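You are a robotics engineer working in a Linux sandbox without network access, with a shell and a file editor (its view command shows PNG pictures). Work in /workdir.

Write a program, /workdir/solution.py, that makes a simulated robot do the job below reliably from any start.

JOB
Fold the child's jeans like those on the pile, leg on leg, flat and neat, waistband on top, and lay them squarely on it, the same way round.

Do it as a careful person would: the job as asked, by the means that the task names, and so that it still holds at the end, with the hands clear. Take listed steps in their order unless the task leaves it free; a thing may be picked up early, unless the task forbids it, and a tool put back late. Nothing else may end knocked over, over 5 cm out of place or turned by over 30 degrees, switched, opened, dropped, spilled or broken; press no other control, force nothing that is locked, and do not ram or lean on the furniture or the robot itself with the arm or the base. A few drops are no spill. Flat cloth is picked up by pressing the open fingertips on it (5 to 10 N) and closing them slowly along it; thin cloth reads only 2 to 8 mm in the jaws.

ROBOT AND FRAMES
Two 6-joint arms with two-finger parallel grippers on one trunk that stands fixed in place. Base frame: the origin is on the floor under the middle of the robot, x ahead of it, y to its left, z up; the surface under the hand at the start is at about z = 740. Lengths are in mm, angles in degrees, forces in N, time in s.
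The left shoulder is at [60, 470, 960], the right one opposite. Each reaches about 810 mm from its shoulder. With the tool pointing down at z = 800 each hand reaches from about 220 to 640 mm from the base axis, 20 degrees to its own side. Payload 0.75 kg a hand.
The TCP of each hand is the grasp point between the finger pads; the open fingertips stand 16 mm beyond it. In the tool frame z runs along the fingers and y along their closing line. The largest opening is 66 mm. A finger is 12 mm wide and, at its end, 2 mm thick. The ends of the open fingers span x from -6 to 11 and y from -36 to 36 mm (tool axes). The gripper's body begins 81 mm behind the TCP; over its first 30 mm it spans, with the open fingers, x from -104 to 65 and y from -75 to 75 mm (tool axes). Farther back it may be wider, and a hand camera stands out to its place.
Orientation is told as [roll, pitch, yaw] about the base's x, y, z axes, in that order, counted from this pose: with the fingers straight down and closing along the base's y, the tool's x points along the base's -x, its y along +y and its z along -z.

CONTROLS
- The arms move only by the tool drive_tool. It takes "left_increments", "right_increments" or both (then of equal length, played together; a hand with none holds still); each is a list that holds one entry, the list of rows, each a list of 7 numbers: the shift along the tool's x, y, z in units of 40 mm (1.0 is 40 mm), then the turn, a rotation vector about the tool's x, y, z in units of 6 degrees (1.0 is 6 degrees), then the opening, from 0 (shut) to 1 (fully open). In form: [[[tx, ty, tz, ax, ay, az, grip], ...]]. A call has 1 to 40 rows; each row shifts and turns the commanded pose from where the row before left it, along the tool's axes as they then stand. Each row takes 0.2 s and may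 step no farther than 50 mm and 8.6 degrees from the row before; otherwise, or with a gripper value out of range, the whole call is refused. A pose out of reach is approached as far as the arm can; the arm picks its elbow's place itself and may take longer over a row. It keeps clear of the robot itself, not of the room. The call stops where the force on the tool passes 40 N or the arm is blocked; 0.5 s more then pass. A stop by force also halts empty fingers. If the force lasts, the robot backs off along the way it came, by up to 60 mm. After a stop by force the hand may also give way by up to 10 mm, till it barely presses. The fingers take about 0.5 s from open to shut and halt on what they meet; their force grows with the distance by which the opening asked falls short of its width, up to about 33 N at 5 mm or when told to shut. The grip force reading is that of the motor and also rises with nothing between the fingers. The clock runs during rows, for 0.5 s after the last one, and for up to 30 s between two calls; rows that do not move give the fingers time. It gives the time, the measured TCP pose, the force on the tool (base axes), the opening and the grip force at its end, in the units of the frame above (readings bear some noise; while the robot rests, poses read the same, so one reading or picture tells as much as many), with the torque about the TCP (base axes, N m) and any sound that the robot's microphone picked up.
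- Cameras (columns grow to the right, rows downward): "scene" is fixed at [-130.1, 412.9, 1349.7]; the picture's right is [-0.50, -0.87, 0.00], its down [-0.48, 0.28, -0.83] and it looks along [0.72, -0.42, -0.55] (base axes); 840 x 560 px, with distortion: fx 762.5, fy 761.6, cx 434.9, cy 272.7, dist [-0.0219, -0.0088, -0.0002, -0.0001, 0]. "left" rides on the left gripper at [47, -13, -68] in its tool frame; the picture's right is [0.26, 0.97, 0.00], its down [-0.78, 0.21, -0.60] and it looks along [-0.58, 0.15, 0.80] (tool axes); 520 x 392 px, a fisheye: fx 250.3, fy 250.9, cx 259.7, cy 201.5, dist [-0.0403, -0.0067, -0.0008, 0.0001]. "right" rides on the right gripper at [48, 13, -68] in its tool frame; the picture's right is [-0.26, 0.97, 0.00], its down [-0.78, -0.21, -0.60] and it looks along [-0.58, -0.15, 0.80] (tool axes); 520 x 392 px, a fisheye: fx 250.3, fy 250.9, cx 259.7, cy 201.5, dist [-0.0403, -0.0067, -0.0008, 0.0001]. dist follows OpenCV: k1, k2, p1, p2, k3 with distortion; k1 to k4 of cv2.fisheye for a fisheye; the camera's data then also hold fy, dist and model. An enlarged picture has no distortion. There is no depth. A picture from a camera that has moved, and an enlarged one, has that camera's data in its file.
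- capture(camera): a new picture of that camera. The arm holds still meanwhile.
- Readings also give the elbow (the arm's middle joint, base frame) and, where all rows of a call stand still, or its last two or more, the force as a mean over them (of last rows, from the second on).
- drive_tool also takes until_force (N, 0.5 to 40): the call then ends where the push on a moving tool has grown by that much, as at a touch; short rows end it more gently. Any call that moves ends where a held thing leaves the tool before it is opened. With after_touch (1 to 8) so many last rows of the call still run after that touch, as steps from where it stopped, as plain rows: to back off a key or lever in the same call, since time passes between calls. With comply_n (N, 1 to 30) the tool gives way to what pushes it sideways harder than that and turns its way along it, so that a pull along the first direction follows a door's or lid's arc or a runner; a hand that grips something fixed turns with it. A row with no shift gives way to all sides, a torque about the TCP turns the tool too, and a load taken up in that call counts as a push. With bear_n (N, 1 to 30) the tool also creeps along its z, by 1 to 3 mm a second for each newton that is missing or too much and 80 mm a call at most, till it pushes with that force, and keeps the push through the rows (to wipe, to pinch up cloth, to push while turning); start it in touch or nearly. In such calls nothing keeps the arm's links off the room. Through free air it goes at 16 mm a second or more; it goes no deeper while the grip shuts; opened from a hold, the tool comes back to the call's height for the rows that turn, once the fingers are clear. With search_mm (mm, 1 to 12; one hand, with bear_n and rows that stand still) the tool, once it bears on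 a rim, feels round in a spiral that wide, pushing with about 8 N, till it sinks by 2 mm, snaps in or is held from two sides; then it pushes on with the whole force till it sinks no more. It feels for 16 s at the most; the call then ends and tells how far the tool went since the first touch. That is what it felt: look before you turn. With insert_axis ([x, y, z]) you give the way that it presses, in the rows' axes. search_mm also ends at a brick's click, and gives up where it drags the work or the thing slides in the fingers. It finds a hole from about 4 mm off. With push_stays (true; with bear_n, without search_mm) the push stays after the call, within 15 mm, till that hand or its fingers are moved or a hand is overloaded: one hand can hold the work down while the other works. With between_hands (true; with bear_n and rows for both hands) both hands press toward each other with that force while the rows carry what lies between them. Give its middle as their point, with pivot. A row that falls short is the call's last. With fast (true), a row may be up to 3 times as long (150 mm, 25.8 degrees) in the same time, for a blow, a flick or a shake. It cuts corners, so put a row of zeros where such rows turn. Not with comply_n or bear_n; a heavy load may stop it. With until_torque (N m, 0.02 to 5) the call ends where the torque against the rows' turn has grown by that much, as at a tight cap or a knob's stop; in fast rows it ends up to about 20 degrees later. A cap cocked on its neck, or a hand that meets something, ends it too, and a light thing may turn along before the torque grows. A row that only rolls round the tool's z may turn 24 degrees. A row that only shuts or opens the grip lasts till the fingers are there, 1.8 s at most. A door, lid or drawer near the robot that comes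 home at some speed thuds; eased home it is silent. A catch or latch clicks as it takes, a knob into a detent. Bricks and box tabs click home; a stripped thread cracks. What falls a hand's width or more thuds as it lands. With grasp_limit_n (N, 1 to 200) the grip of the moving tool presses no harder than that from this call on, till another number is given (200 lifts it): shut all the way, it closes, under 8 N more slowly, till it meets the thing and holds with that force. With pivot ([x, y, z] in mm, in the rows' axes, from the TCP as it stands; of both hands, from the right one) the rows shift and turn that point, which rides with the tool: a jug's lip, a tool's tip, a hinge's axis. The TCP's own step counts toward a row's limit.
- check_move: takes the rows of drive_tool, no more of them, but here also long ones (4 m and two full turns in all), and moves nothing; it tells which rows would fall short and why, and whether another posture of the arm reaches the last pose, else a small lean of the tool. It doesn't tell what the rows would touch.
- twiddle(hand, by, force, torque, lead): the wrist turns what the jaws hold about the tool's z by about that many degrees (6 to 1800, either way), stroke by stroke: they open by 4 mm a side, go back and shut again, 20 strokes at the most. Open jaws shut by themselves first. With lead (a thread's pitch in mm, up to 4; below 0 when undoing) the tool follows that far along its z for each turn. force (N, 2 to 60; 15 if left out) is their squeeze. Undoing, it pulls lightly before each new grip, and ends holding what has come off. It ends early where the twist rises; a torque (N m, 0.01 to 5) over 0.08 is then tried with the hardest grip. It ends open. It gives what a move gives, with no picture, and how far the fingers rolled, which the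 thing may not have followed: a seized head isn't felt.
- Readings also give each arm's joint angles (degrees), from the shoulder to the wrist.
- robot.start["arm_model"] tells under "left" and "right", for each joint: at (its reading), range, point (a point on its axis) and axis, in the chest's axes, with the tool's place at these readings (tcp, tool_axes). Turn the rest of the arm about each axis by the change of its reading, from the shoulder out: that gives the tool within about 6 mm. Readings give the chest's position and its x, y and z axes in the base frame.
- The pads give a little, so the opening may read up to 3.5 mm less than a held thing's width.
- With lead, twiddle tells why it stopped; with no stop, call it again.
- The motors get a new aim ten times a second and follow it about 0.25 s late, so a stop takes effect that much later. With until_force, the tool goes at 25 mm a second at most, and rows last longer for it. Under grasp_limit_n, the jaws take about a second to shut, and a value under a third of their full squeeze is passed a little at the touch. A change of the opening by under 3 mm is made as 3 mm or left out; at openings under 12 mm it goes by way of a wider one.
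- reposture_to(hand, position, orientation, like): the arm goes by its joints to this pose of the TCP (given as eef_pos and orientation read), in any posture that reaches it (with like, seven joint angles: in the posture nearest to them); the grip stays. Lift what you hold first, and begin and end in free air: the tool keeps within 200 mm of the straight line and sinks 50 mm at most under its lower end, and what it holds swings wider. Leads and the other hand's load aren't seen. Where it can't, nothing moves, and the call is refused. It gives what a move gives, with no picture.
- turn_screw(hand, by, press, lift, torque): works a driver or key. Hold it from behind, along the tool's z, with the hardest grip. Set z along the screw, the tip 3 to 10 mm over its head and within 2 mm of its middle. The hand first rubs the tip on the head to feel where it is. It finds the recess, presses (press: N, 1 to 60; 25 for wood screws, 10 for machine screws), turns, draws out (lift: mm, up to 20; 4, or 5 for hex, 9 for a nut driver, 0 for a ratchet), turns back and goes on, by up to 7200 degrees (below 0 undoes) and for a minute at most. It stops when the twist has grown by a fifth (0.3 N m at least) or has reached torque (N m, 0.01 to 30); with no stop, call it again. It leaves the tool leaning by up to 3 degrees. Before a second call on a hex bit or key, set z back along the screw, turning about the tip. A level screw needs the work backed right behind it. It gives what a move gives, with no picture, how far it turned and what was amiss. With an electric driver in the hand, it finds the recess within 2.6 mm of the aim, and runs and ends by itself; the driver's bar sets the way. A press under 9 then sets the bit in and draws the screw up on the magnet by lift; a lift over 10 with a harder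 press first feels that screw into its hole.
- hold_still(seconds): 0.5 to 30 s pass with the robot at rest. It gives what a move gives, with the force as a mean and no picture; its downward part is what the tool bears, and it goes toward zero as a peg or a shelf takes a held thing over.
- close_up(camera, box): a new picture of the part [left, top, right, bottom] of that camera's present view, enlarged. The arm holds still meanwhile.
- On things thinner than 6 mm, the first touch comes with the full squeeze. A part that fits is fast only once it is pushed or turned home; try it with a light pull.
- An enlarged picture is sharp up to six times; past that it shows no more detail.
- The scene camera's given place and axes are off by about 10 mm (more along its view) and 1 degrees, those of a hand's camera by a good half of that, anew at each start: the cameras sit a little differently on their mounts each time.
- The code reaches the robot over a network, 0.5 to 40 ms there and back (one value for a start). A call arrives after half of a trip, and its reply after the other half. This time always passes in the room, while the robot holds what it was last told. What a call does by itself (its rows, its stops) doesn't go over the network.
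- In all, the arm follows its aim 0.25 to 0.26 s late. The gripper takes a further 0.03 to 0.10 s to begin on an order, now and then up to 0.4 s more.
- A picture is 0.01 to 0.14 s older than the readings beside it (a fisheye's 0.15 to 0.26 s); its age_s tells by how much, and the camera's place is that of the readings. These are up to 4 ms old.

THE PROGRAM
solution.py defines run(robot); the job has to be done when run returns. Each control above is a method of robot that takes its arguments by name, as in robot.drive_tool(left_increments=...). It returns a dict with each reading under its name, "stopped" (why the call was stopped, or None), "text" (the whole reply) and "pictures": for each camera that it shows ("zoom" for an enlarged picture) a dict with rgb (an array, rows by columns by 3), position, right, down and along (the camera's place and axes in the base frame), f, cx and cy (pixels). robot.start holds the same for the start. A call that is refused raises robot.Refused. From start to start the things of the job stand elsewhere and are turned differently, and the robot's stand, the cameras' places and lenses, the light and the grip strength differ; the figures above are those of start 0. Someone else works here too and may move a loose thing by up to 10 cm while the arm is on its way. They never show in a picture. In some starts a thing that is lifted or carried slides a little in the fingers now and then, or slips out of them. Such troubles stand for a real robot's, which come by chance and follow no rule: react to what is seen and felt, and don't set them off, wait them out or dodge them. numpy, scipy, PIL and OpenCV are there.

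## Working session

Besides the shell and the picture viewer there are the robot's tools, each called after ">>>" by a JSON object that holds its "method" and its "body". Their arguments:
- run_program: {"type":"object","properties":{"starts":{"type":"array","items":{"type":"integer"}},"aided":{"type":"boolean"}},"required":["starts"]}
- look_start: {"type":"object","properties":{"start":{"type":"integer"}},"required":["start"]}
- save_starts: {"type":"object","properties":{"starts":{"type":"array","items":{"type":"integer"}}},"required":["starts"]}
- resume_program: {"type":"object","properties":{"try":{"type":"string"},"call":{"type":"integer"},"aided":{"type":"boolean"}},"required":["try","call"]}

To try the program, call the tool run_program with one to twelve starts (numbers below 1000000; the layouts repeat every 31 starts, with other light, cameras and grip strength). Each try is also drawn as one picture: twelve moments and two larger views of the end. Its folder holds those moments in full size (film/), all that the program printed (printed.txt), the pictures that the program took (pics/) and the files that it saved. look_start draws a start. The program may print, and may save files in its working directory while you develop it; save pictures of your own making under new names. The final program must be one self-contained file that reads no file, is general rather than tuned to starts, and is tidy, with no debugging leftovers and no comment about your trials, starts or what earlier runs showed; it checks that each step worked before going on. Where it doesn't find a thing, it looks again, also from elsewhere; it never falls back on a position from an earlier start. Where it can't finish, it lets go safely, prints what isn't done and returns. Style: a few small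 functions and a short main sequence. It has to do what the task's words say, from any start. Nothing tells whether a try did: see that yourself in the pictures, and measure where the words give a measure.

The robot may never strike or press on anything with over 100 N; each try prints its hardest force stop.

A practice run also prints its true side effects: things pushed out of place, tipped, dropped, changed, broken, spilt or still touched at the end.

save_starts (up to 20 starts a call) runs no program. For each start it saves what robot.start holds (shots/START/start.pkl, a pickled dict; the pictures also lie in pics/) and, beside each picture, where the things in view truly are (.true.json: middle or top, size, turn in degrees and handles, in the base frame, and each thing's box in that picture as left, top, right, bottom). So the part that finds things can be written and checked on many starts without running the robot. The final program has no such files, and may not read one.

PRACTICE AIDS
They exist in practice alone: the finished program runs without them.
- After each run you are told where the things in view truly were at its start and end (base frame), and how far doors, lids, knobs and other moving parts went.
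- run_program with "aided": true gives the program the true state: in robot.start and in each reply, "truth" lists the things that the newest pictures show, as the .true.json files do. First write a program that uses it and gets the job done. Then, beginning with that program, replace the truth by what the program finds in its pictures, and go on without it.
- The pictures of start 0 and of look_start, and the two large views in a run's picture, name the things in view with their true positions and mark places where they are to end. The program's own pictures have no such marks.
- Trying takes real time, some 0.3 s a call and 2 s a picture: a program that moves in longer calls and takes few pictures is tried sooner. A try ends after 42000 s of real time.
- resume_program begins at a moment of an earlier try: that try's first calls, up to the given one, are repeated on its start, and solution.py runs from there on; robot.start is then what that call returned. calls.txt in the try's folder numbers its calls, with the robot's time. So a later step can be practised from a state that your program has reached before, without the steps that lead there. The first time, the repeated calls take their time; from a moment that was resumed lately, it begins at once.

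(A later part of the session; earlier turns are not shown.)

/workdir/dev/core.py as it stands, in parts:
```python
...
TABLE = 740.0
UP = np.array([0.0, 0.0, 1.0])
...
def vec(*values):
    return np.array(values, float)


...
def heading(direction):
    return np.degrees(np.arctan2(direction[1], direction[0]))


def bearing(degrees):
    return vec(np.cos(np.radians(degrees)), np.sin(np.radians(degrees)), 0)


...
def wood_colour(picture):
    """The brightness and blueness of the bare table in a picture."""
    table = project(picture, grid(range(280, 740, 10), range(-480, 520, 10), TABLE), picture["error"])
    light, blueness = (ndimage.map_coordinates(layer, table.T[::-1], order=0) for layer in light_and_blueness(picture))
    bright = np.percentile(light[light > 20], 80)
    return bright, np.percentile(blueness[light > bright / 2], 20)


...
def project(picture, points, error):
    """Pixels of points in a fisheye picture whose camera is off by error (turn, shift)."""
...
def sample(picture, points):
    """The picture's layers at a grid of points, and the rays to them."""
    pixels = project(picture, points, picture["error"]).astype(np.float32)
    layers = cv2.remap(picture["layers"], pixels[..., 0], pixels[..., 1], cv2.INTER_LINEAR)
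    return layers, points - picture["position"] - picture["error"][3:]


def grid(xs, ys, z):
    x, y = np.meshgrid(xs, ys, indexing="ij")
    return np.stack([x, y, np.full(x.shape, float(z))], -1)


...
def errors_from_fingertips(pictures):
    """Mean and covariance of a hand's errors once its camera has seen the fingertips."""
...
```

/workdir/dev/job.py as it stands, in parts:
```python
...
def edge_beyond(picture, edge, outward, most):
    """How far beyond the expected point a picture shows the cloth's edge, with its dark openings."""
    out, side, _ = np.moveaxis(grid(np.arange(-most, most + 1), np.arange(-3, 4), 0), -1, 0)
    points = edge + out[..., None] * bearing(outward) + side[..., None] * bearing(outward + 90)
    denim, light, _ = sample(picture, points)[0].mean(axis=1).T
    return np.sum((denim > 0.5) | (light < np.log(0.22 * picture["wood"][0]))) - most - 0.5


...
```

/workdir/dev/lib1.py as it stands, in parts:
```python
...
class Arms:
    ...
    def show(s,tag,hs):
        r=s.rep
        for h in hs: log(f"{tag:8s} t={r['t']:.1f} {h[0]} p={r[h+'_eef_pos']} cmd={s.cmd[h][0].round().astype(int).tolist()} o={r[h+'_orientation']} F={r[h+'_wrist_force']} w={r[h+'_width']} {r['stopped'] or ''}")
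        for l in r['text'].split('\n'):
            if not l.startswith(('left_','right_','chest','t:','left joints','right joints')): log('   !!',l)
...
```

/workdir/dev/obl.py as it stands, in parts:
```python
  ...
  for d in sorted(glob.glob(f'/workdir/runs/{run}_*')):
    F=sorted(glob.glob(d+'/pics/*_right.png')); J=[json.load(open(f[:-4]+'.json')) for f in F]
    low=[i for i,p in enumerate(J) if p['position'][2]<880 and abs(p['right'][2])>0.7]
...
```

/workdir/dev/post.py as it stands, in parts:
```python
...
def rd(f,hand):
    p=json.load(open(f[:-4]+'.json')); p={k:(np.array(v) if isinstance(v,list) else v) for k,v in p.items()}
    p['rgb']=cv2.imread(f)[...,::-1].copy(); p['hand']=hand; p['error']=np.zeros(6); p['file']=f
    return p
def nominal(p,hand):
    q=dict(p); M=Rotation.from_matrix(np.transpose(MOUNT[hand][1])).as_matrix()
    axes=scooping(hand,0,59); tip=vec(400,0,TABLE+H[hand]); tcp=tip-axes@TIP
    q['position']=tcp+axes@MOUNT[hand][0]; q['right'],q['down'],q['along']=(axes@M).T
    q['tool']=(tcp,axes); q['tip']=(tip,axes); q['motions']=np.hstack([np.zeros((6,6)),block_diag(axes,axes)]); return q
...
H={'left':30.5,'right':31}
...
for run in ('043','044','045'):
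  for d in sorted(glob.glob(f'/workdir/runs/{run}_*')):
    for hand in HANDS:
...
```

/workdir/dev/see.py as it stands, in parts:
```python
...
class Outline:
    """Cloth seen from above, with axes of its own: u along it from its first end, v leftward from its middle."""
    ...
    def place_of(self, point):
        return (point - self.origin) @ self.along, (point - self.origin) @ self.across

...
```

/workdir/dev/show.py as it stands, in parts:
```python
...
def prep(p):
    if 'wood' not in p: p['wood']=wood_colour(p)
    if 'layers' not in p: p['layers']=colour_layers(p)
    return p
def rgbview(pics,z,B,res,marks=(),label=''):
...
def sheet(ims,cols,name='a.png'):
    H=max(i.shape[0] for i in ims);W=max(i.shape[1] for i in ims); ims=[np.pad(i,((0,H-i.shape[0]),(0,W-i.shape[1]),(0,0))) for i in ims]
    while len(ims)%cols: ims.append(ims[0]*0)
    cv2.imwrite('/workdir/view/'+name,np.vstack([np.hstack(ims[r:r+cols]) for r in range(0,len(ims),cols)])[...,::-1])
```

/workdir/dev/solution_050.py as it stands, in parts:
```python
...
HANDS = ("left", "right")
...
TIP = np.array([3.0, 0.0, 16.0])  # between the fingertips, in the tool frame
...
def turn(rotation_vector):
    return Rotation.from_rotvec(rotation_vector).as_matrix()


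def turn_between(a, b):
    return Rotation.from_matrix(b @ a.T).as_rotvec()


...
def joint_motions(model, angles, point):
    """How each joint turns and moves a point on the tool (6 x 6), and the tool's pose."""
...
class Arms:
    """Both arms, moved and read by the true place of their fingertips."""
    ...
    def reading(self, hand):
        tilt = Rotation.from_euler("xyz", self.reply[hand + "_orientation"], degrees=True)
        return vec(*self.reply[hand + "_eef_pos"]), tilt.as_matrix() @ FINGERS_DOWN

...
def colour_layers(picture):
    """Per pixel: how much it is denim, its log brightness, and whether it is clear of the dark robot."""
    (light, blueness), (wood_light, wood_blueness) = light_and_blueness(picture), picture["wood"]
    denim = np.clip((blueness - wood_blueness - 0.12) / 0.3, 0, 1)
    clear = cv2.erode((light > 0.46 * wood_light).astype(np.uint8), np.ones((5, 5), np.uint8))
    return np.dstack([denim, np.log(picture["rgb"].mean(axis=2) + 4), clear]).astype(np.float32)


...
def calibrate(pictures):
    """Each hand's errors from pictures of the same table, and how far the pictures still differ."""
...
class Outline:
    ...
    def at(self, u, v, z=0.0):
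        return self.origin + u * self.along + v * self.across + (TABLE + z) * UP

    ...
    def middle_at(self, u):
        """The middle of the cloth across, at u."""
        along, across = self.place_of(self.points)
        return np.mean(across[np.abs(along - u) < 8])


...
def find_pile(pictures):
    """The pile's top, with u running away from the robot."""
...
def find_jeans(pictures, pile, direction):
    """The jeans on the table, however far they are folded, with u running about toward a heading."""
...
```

View /workdir/view/a.png

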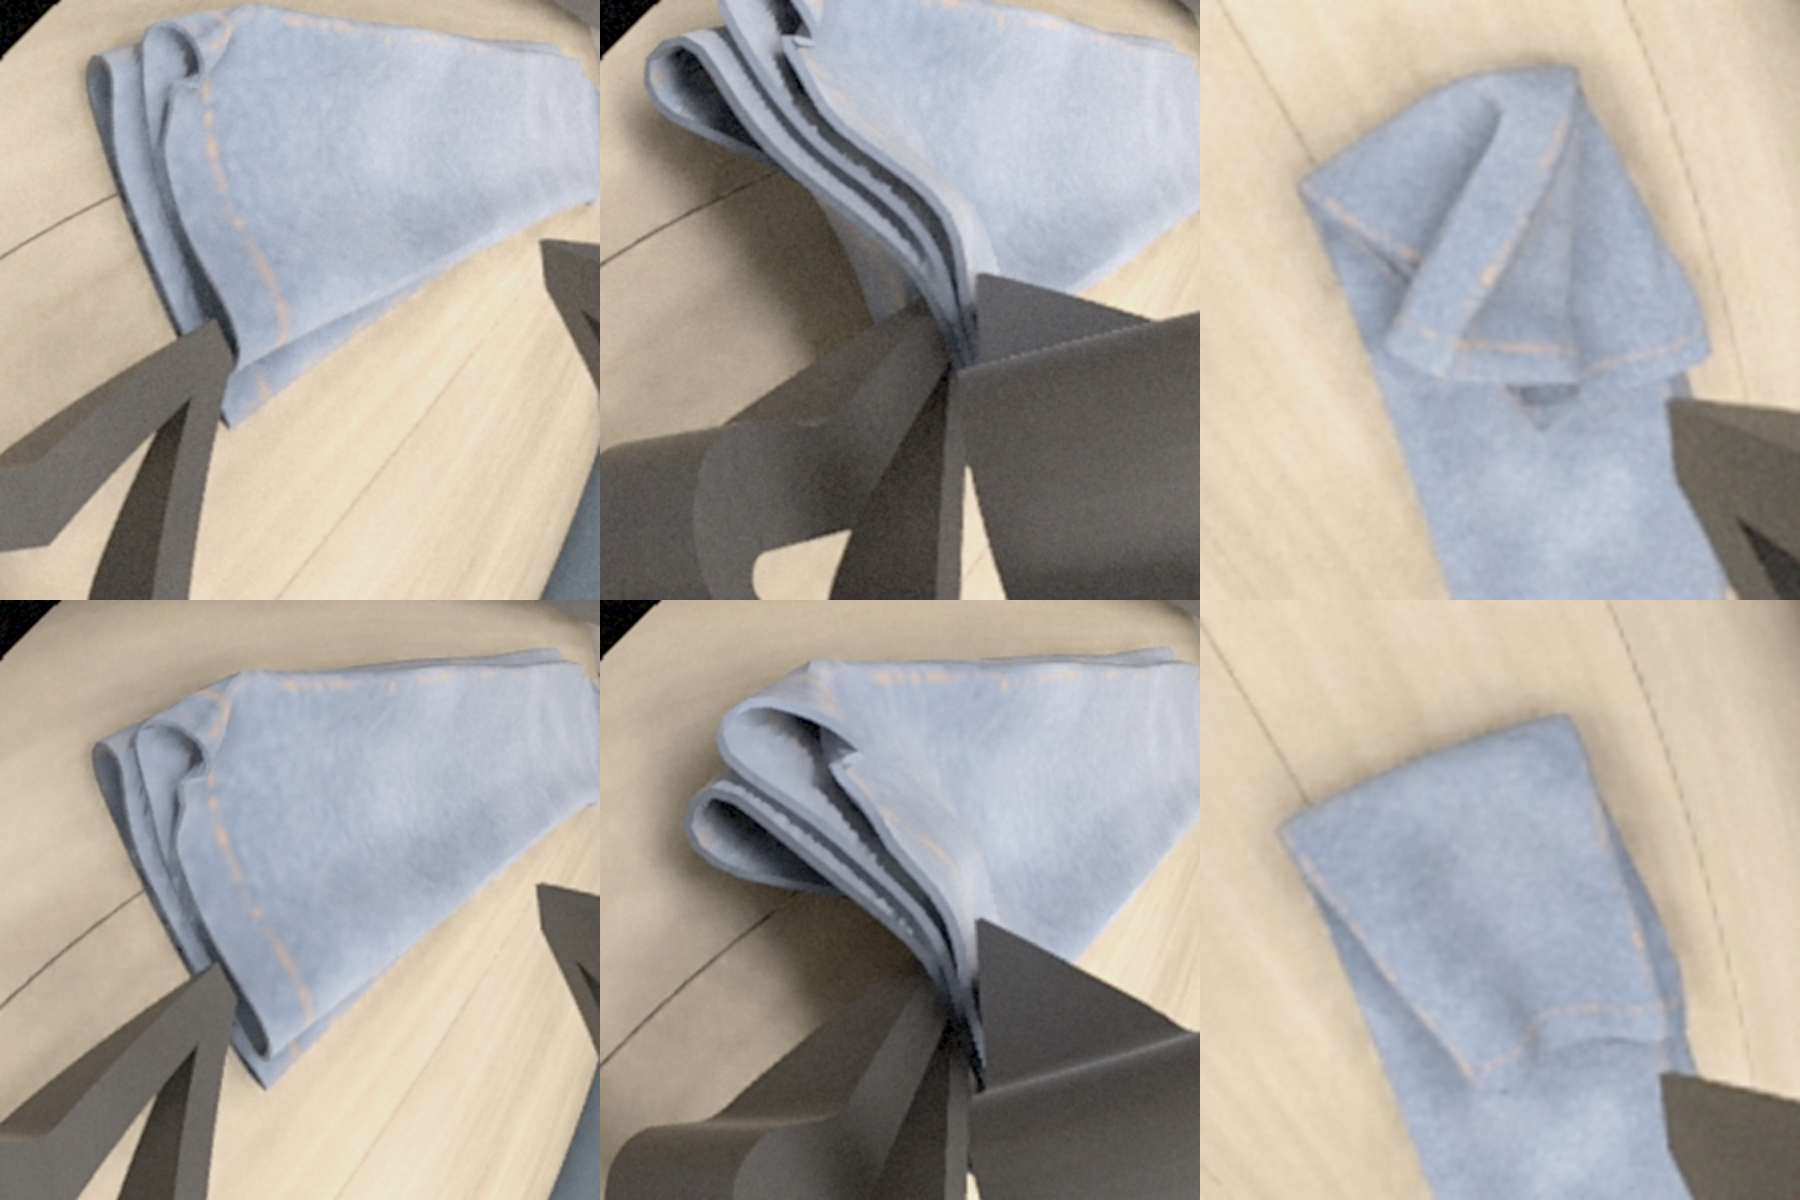

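View /workdir/runs/051_start2114/film.png

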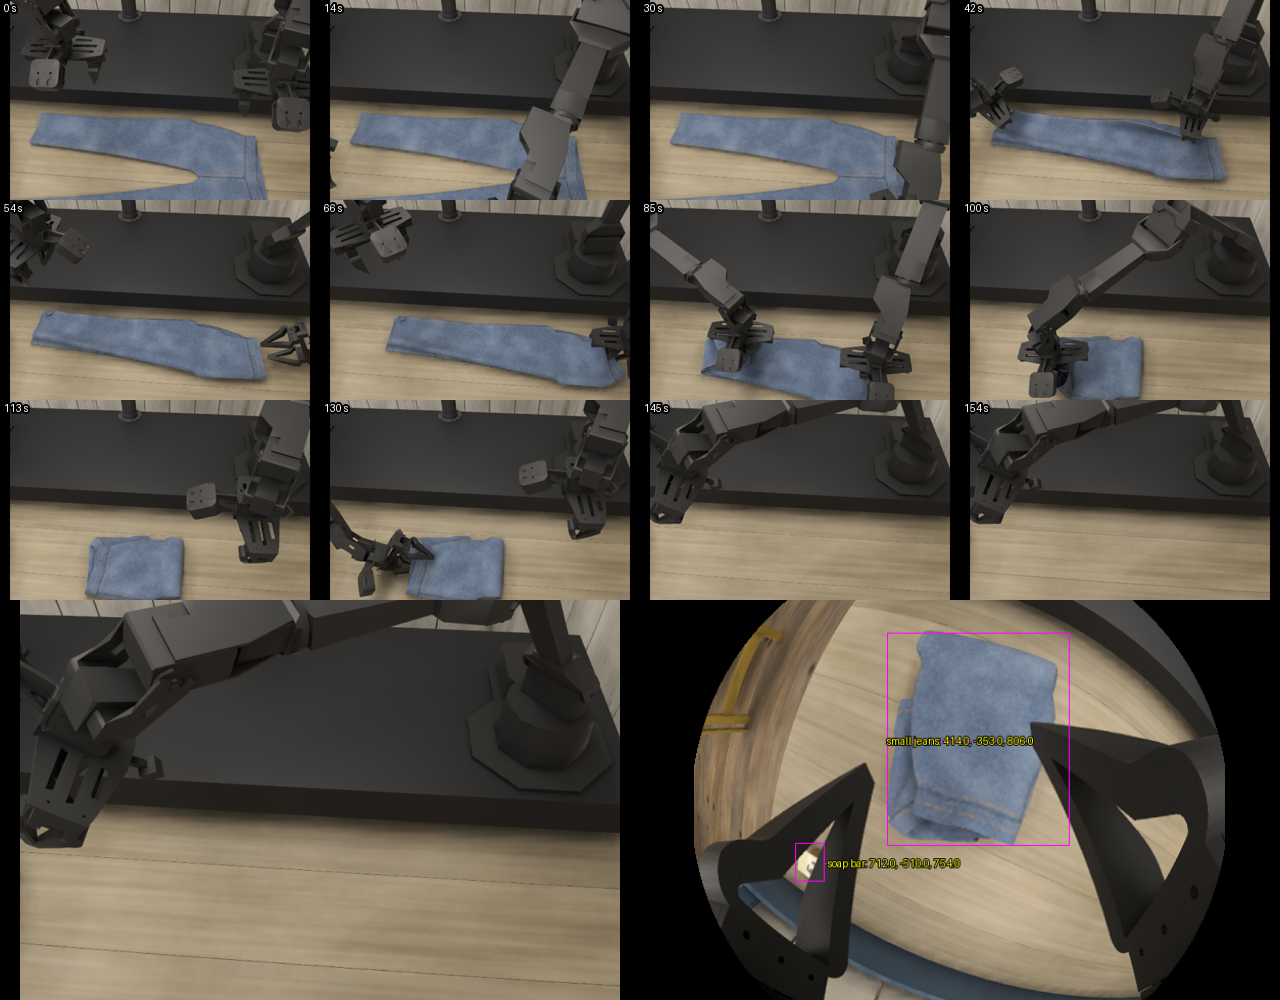

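```bash
cd /workdir/dev; cat > lat.py <<'E'
# lat.py RUNS: where across the hem did the fingers grip (from the picture before the scoop)?
from show import *
import json
exec(open('see.py').read())
src=open('post.py').read(); exec(src[src.index('MOUNT='):src.index('out=[]')])
H['right']=31+22
R=[];ims=[]
for run in sys.argv[1].split(','):
  for d in sorted(glob.glob(f'/workdir/runs/{run}_*')):
    P=[rd(f,'right') for f in sorted(glob.glob(d+'/pics/*_right.png'))[1:]]
    wood=np.median([wood_colour(p) for p in P[:9]],axis=0); mean,_=errors_from_fingertips([nominal(p,'right') for p in P[:7]])
    low=[i for i,p in enumerate(P) if p['position'][2]<885 and abs(p['right'][2])>0.7]
    g=np.split(low,np.nonzero(np.diff(low)>3)[0]+1)[0]
    shut=lambda p:max(p['rgb'][235:275,200:235].mean(),p['rgb'][235:275,295:330].mean())<0.5*wood[0]
    i=[i for i in g if shut(P[i])][-1]; j=[k for k in g if k<i and not shut(P[k])][-1]; a,b=P[j],P[i]
    q=nominal(a,'right'); T=np.transpose([q['right'],q['down'],q['along']])@np.array([a['right'],a['down'],a['along']])
    move=T@(b['position']-a['position'])
    q['position']=q['position']+(-move[2]-22)*UP
    q['error']=q['motions']@mean; q['wood']=wood; prep(q)
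    fin=vec(400,0,TABLE)+move*[1,1,0]-33*np.cos(np.radians(59))*vec(1,0,0)  # lower fingertip at the grip
    G=fin+grid(np.arange(-40,80),np.arange(-110,110),3); L=sample(q,G)[0]; den=(L[...,0]>0.5)&(L[...,2]>0.99)
    row=den[55:75].mean(0)>0.5; ys=np.nonzero(row)[0]-110
    s=int(d.split('start')[-1]); z=T.T@vec(1,0,0)
    R.append((ys.max(),ys.min(),(ys.max()+ys.min())/2,heading(z),s,s%31))
    im=cv2.remap((np.clip(q['rgb']/np.percentile(q['rgb'],96),0,1)**0.7*235).astype(np.uint8),*np.moveaxis(project(q,G,q['error']).astype(np.float32),-1,0),cv2.INTER_LINEAR)
    cv2.circle(im,(110,40),2,(255,0,0),-1); [cv2.circle(im,(int(y+110),65),2,(0,255,0),-1) for y in (ys.min(),ys.max())]
    im=im[::-1,::-1].copy(); cv2.putText(im,f'{s} {ys.max()} {ys.min()}',(3,115),0,.4,(0,0,0),1); ims.append((R[-1][0],im))
R=np.array(sorted(R)); np.set_printoptions(threshold=10000); print('near far mid heading start L'); print(R.round().astype(int)[[*range(6),*range(-14,0)]]); print(R.mean(0),R.std(0))
sheet([i for _,i in sorted(ims,key=lambda t:t[0])],8)
E
python3 lat.py 043,044,045,047,050,051
```

```text
near far mid heading start L
[[  39  -62  -12   97 2066   20]
 [  45  -72  -14  103 2069   23]
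 [  47  -66  -10   89 2103   26]
 [  48  -74  -13  115 2089   12]
 [  49  -63   -7   90 2106   29]
 [  51  -66   -8   97 2097   20]
 [  60  -52    4   95 2077    0]
 [  60  -51    4   82 2081    4]
 [  60  -51    4   94 2071   25]
 [  60  -49    6   92 2096   19]
 [  61  -59    1  100 2080    3]
 [  61  -54    4   93 2052    6]
 [  61  -49    6   88 2082    5]
 [  62  -56    3  101 2049    3]
 [  63  -60    2   99 2104   27]
 [  63  -52    6   95 2073   27]
 [  63  -51    6   93 2083    6]
 [  64  -51    6   88 2048    2]
 [  67  -47   10  100 2131   23]
 [  81  -33   24   95 2114    6]]
[  56.3  -57.9   -0.8   92.6 2084.7   15. ] [ 5.5  6.6  5.6  6.5 23.   9.2]
```

View /workdir/view/a.png

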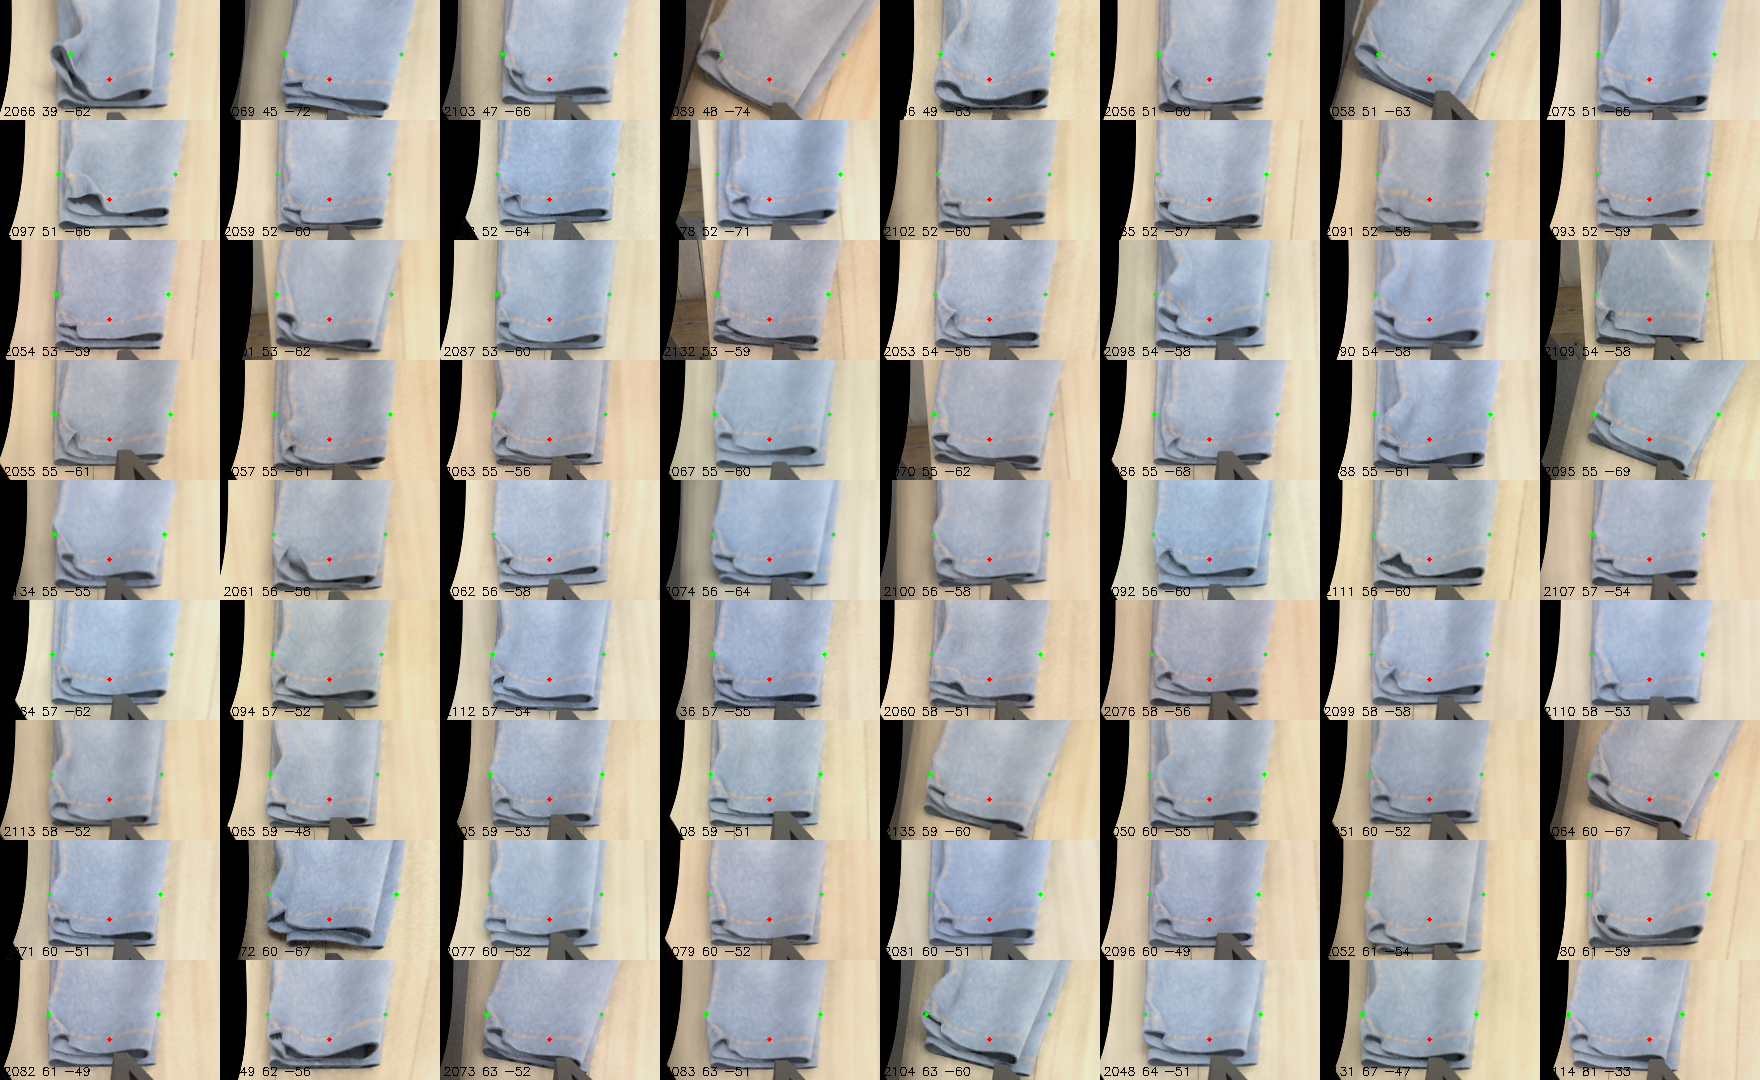

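>>> {"method": "save_starts", "body": {"starts": [2114]}}

```text
shots/2114: start.pkl, pics/000_scene.true.json, pics/000_right.true.json, pics/000_left.true.json
```

```bash
cd /workdir; cat runs/051_start2114/pics/065_right.json; echo; cat runs/051_start2114/pics/000_right.json; echo; sed -n 1,60p runs/051_start2114/calls.txt | tr '\n' ';' | cut -c1-1500; ls shots | wc -l
```

```text
{"position": [224.6, -55.5, 1100.7], "right": [-0.4162, 0.9072, -0.0615], "down": [0.7263, 0.3723, 0.5779], "along": [0.5472, 0.1958, -0.8138], "f": 250.3, "cx": 259.7, "cy": 201.5, "fy": 250.9, "dist": [-0.0403, -0.0067, -0.0008, 0.0001], "model": "fisheye", "age_s": 0.257}
{"position": [242.3, 5.1, 1069.6], "right": [0.2529, 0.9674, -0.0124], "down": [0.7787, -0.1959, 0.596], "along": [0.5742, -0.1604, -0.8029], "f": 250.3, "cx": 259.7, "cy": 201.5, "fy": 250.9, "dist": [-0.0403, -0.0067, -0.0008, 0.0001], "model": "fisheye", "age_s": 0.248}
1 0.1 s capture;2 0.1 s capture;3 2.7 s drive_tool;4 2.7 s capture;5 2.8 s capture;6 5.0 s drive_tool;7 5.0 s capture;8 5.0 s capture;9 7.5 s drive_tool;10 7.6 s capture;11 7.6 s capture;12 9.6 s drive_tool;13 9.6 s capture;14 9.6 s capture;15 14.5 s drive_tool;16 14.5 s capture;17 14.5 s capture;18 17.1 s drive_tool;19 17.1 s capture;20 17.2 s capture;21 23.8 s drive_tool;22 23.8 s capture;23 25.8 s drive_tool;24 25.8 s capture;25 29.9 s drive_tool;26 29.9 s capture;27 29.9 s capture;28 30.9 s drive_tool;29 31.6 s drive_tool;30 32.4 s drive_tool;31 33.1 s drive_tool;32 35.9 s drive_tool;33 41.8 s drive_tool;34 42.5 s drive_tool;35 43.6 s drive_tool;36 45.0 s drive_tool;37 48.6 s drive_tool;38 48.6 s capture;39 48.6 s capture;40 50.6 s drive_tool;41 50.7 s capture;42 50.7 s capture;43 54.1 s drive_tool;44 54.1 s capture;45 54.8 s drive_tool;46 55.7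 s drive_tool;47 56.5 s drive_tool;48 57.2 s drive_tool;49 58.3 s drive_tool;50 59.5 s drive_tool;51 60.6 s drive_tool;52 60.6 s capture;53 64.0 s drive_tool;54 65.8 s drive_tool;55 65.8 s capture;56 67.7 s drive_tool;57 67.8 s capture;58 72.1 s drive_tool;59 72.1 s capture;60 73.1 s drive_tool;
62
```

```bash
cd /workdir/dev; cat > replay.py <<'E'
# replay.py: rebuild the pictures of an unaided try with calibrated errors
import sys,glob,json,pickle,os; sys.path.insert(0,'/workdir/dev')
from solution_050 import *
import solution_050 as M
np.set_printoptions(suppress=True,linewidth=200,precision=1)
MOUNT={'left':(vec(47,-13,-68),[[0.26,0.97,0],[-0.78,0.21,-0.60],[-0.58,0.15,0.80]]),'right':(vec(48,13,-68),[[-0.26,0.97,0],[-0.78,-0.21,-0.60],[-0.58,-0.15,0.80]])}
START=pickle.load(open('/workdir/shots/2114/start.pkl','rb'))
class R: start=START
A=Arms(R)
def mount(h):
    p=START['pictures'][h]; tcp,axes=A.reading(h); return (p['position']-tcp)@axes, axes.T@np.transpose([p['right'],p['down'],p['along']])
MT={h:mount(h) for h in HANDS}
def ik(h,tcp,axes,angles):
    angles=angles.copy(); moving=[any(a) for a in A.model[h]['axis']]; w=vec(200,200,200,1,1,1)
    _,(at0,held0)=joint_motions(A.model[h],angles,tcp)
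    for s in np.r_[np.linspace(0,1,25),1,1,1,1]:
        t=at0+(tcp-at0)*s; ax=turn(turn_between(held0,axes)*s)@held0
        m,(at,held)=joint_motions(A.model[h],angles,t); sc=m*w[:,None]
        angles[moving]+=np.degrees(np.linalg.solve(sc.T@sc+50*np.eye(6),sc.T@(np.r_[turn_between(held,ax),t-at]*w)))
    return angles
def load(d):
    P=[]; woods={h:[] for h in HANDS}; errors={h:np.zeros(12) for h in HANDS}
    for f in sorted(glob.glob(f'/workdir/runs/{d}/pics/*.png')):
        n=os.path.basename(f); h=n[4:-4]
        if n[:3]=='000': continue
        p={k:(np.array(v) if isinstance(v,list) else v) for k,v in json.load(open(f[:-4]+'.json')).items()}; p['rgb']=cv2.imread(f)[...,::-1].copy(); p['n']=int(n[:3])
        axes=Rotation.from_matrix(np.transpose([p['right'],p['down'],p['along']])@MT[h][1].T).as_matrix(); tcp=p['position']-axes@MT[h][0]
        ang=ik(h,tcp,axes,A.angles(h)); J=joint_motions(A.model[h],ang,p['position'])[0]
        p.update(hand=h,tool=(tcp,axes),motions=np.hstack([J,block_diag(axes,axes)]),angles=ang); p['error']=p['motions']@errors[h]
        woods[h].append(wood_colour(p)); p['wood']=np.median(woods[h],axis=0); p['layers']=colour_layers(p)
        e=joint_motions(A.model[h],ang,tcp)[0]@errors[h][:6]; ax=turn(e[:3])@axes; p['tip']=tcp+e[3:]+ax@TIP,ax
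        P.append(p)
        if len(P)==14: errors,mis=calibrate(P)
    return P,errors
if __name__=='__main__':
    P,errors=load('051_start2114'); N={p['n']:p for p in P}; print({h:np.r_[np.degrees(e[:9]),e[9:]] for h,e in errors.items()})
    pile=find_pile([N[25],N[27]])
    strip=find_jeans([N[n] for n in (45,46,48,49)],pile,-90); found=find_jeans([N[65],N[67]],pile,strip.direction)
    placed=strip.placed(found.at(found.length-strip.length,(strip.width-found.width)/2),found.direction)
    for n,o in dict(strip=strip,found=found,placed=placed).items(): print(n,o.origin,round(o.direction,1),round(o.length),round(o.width),'hem mid',o.at(o.length-25,o.middle_at(o.length-25)))
    print(N[70]['tip'][0],N[79]['tip'][0])
    import show
    B=(130,480,-200,520)
    def ov(ps,o,extra=()):
        im=show.rgbview(ps,TABLE+12,B,0.8)
        for q,c in ((o,(255,0,0)),*extra):
            m=np.zeros(im.shape[:2],np.uint8)
            for x,y,_ in q.points: cv2.circle(m,(int((B[3]-y)/.8),int((B[1]-x)/.8)),3,1,-1)
            cv2.drawContours(im,cv2.findContours(m,cv2.RETR_LIST,cv2.CHAIN_APPROX_NONE)[0],-1,c,1)
        return im
    show.sheet([ov([N[n] for n in (45,46,48,49)],strip),ov([N[65],N[67]],found,[(placed,(0,255,0))]),ov([N[70]],found,[(placed,(0,255,0))])],2)
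E
python3 replay.py
```

```text
{'left': array([ 0.5, -0.5,  1.1, -0.8,  0. , -1.8, -0.1, -0.2,  0.2, -1.9,  1.5,  8.4]), 'right': array([-1.3, -0.7,  1.3,  4. ,  1.4, -3.9,  0. , -0.3, -0.3, -6. ,  1.9, -2.6])}
strip [283.8 435.    0. ] -90.0 648 177 hem mid [ 250.2 -187.5  740. ]
found [286.8 595.4   0. ] -87.4 698 189 hem mid [263.5 -79.1 740. ]
placed [283.2 545.    0. ] -87.4 648 177 hem mid [278.5 -78.4 740. ]
[279.5 -95.7 796.3] [279.3 -64.3 774.6]
```

View /workdir/view/a.png

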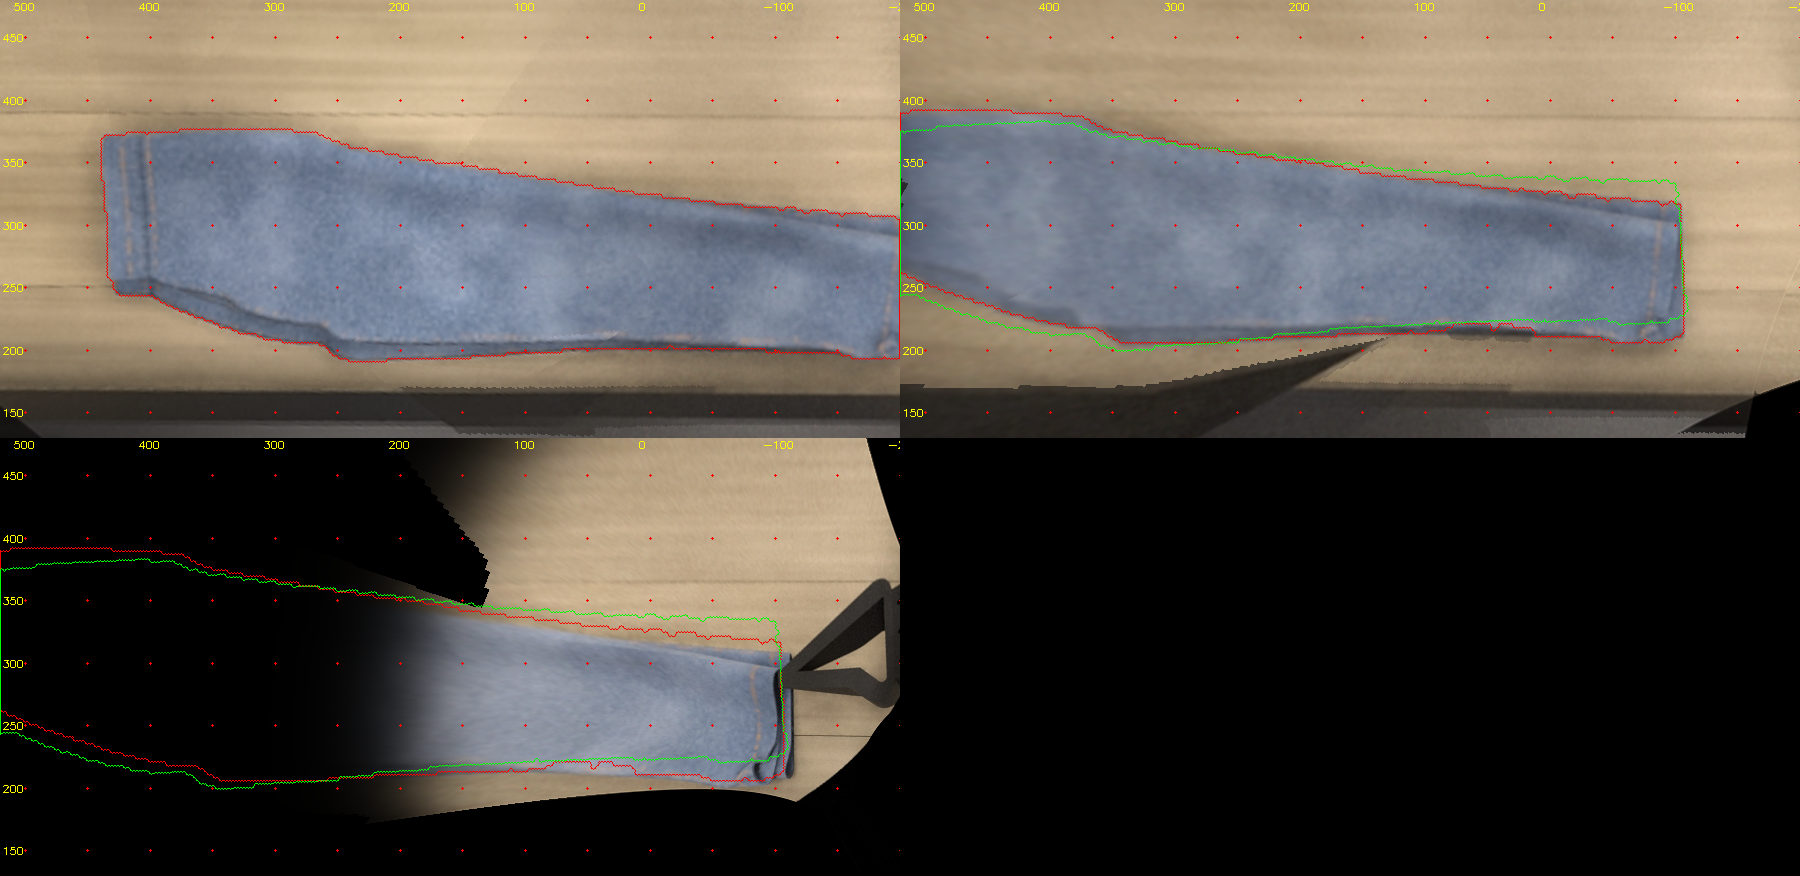

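```bash
cd /workdir/dev; nproc; cat > anchor.py <<'E'
from replay import *
from multiprocessing import Pool
def one(d):
    P,errors=load(d); s=int(d.split('start')[-1])
    low=lambda p:p['position'][2]<885 and abs(p['right'][2])>0.7
    iL=[i for i,p in enumerate(P) if low(p) and p['hand']=='left']; iR=[i for i,p in enumerate(P) if low(p) and p['hand']=='right']
    i=iR[0]; k=max(j for j in range(3,i) if [p['hand'] for p in P[j-3:j+1]]==['left','right','left','right'] and all(p['position'][2]>950 for p in P[j-3:j+1]))
    pile=find_pile(P[14:16]); strip=find_jeans(P[k-3:k+1],pile,-90); found=find_jeans(P[i-2:i],pile,strip.direction)
    for p in P: p.pop('layers')
    pickle.dump((P[i-2:i+2],strip,found,pile),open(f'/tmp/anchor_{s}.pkl','wb'))
if __name__=='__main__':
    D=[os.path.basename(d) for r in '043 044 045 047 050 051'.split() for d in sorted(glob.glob(f'/workdir/runs/{r}_*'))]
    with Pool(4) as pool: pool.map(one,D,1)
E
time OMP_NUM_THREADS=1 OPENBLAS_NUM_THREADS=1 python3 anchor.py; ls /tmp/anchor_*.pkl | wc -l
```

```text
2
72
real	3m28.993s
user	6m12.062s
sys	0m34.918s
```

```bash
cd /workdir/dev; cat > anchor2.py <<'E'
from replay import *
R=[]
for f in sorted(glob.glob('/tmp/anchor_*.pkl')):
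    s=int(f[12:-4]); P,strip,found,pile=pickle.load(open(f,'rb')); p=P[2]; p['layers']=colour_layers(p)
    old=strip.placed(found.at(found.length-strip.length,(strip.width-found.width)/2),found.direction)
    new=strip.placed(found.at(found.length-strip.length,found.middle_at(found.length-25)-strip.middle_at(strip.length-25)),found.direction)
    mid=lambda o:o.at(o.length-25,o.middle_at(o.length-25))
    # middle of the hem in the close picture
    c=mid(found)-8*found.along; G=c+grid(np.arange(-5,6),np.arange(-100,101),4)@[found.along,found.across,UP]
    L=sample(p,G)[0]; row=((L[...,0]>0.5)&(L[...,2]>0.99)).mean(0)>0.5; v=np.nonzero(row)[0]-100; m=(v.min()+v.max())/2
    a=mid(new)-10*new.along+4*UP
    near,far=(edge_beyond(p,a+50*bearing(new.direction+k),new.direction+k,40) for k in (-90,90))
    R.append([s,s%31,(mid(old)-c)@found.across-m,(mid(new)-c)@found.across-m,v.max()-v.min(),(near-far)/2,near+far+100,found.direction-strip.direction,found.width-strip.width,(p['tip'][0]-mid(old))@found.across,mid(found)[0]])
R=np.array(R); np.set_printoptions(threshold=10000)
print('start L old new width closeup w2 turn dwidth tip x'); print(R[np.argsort(R[:,2])][[*range(6),*range(-8,0)]]); print(R.mean(0),R.std(0),R.min(0),R.max(0),sep='\n')
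E
python3 anchor2.py
```

```text
start L old new width closeup w2 turn dwidth tip x
[[2069.    23.   -13.4   -1.5  111.    -1.5  112.    -3.5  -23.3    1.9  258.8]
 [2066.    20.    -9.9  -10.   118.   -11.   117.    -0.2   -2.2   -2.7  383.5]
 [2078.     1.    -7.7   -6.5  121.    -5.   125.    -1.2  -13.3   -3.1  332.2]
 [2106.    29.    -7.2   -3.5  121.     1.   131.    -1.    -6.2    1.2  351.1]
 [2049.     3.    -7.1   -9.   100.     4.   127.     0.6    8.7   -5.1  346.4]
 [2075.    29.    -7.    -7.5  117.    -8.   119.     0.2    2.    -0.7  352.5]
 [2112.     4.     4.9    1.   114.     1.   115.     0.6    3.2   -1.9  302.4]
 [2081.     4.     5.4    3.5  111.     3.   113.     0.     5.4   -2.3  308.8]
 [2082.     5.     5.4    3.5  107.     4.   109.    -0.2    0.8   -1.9  284.3]
 [2048.     2.     5.9    0.   116.    -0.5  116.     1.    10.2   -2.3  309. ]
 [2073.    27.     6.1   -1.5  113.    -1.5  114.     1.4    5.1    4.9  244.6]
 [2096.    19.     6.3    5.   108.     5.   109.    -0.     3.7    0.4  314.2]
 [2131.    23.     8.2   -0.   114.     9.   133.     1.6    2.2   -1.1  261.4]
 [2114.     6.    21.     6.   116.    16.5  138.     2.7   11.9    0.2  263.5]]
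[2084.7   15.    -0.7   -1.3  113.1    0.3  117.7   -0.2   -0.8    0.2  307.8]
[23.   9.2  5.1  3.7  4.3  5.1  7.5  0.9  5.7  3.8 46.3]
[2048.     0.   -13.4  -10.   100.   -11.   108.    -3.5  -23.3   -5.1  232.3]
[2136.    30.    21.     6.   125.    16.5  145.     2.7   11.9   14.   420.5]
```

```bash
cd /workdir/dev; cat > anchor3.py <<'E'
# does anchoring at the fold's near side explain where the waist lands?
from show import *
import re
exec(open('see.py').read())
def O(d):
    o=Outline.__new__(Outline); o.__dict__.update(d); return o
def side(o,u,w=10):
    a,b=o.place_of(o.points); m=np.abs(a-u)<w; return np.percentile(b[m],2)
R=[]
for run in '026 027 028 030 036 038 042'.split():
  for d in sorted(glob.glob(f'/workdir/runs/{run}_*')):
    try: S=pickle.load(open(d+'/log.pkl','rb'))
    except Exception: continue
    txt=open(d+'/log.txt').read()
    if 'TROUBLE' in txt or '== packet' not in txt: continue
    strip=O([o for n,t,o in S['seen'] if n=='jeans' and t=='strip'][-1]); F=O([o for n,t,o in S['seen'] if n=='end of strip' and t=='doubled'][-1]); pk=O([o for n,t,o in S['seen'] if n=='jeans' and t=='packet'][-1])
    pile=O([o for n,t,o in S['seen'] if n=='pile'][0]); L=2*pile.length+26
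    dv=(side(F,F.length-30)-side(strip,L-30))-(strip.width-F.width)/2
    T=[p for p in S['pics'] if p['tag']=='packet'][-1]['truth']['small jeans']; own=np.array(T['own_corners']); 
    # waist corners and neck across, from the near side of the fold at the knees
    ref=F.at(F.length-30,side(F,F.length-30)); v=(own-ref)@F.across; nk=(np.array(T['neck'])-ref)@F.across
    R.append([int(run),int(d.split('start')[-1]),dv,F.direction+90,F.width-strip.width,*v,nk,pk.width])
R=np.array(R); np.set_printoptions(threshold=10000); print(R[np.argsort(R[:,2])][[*range(5),*range(-5,0)]]); print(len(R),R.mean(0),R.std(0),sep='\n'); print(np.round(np.corrcoef(R.T)[2],2).tolist())
for r in np.unique(R[:,0]): R[R[:,0]==r,2:]-=R[R[:,0]==r,2:].mean(0)
print(np.round(np.corrcoef(R.T)[2],2).tolist(),[round(np.polyfit(R[:,2],R[:,k],1)[0],2) for k in range(5,R.shape[1])],R.std(0))
E
python3 anchor3.py
```

```text
[[  42.   317.   -11.1    3.2   14.3   20.7   17.8   72.6   59.6  174.2  169.5]
 [  42.   255.    -9.5    2.2    9.3   31.1   23.8   65.9   56.4  171.   163.8]
 [  42.   286.    -7.9    2.4   14.8   22.6   18.9   67.4   55.9  170.6  166.8]
 [  42.   224.    -7.2    2.1    9.7   25.5   24.3   58.4   50.8  164.4  164.1]
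 [  38.   235.    -6.3    3.3   16.     0.2    5.4   51.1   45.   159.5  161.5]
 [  26.    12.     2.3   -1.9    0.7   -4.1   -6.3   79.    73.4  178.5  190.1]
 [  26.    18.     2.5   -0.2   -0.5    2.1   -7.    45.6   52.5  165.6  172. ]
 [  42.   322.     2.7   -0.1    0.4    5.2   -5.8   63.6   53.5  163.6  177.3]
 [  42.   229.     3.2   -0.1    5.     5.2   -4.8   59.6   57.6  169.6  175. ]
 [  28.  2014.     3.4    0.1    9.4   -6.4  -17.4   46.5   39.5  154.5  170.4]]
78
[  32.6 1063.1   -2.    -0.2    6.7   -0.6   -3.    64.3   52.7  164.9  174.9]
[   5.8 1059.4    2.8    1.1    3.9   13.1    8.5   13.4    6.7    5.7    7.3]
[-0.19, 0.09, 1.0, -0.53, -0.39, -0.17, -0.48, -0.25, -0.08, -0.18, 0.11]
[0.0, 0.03, 1.0, -0.5, -0.43, -0.08, -0.47, -0.26, -0.02, -0.13, 0.08] [np.float64(-0.32), np.float64(-1.1), np.float64(-1.27), np.float64(-0.05), np.float64(-0.26), np.float64(0.2)] [   5.8 1059.4    2.7    1.     3.9   10.7    6.3   13.1    6.1    5.3    6.8]
```

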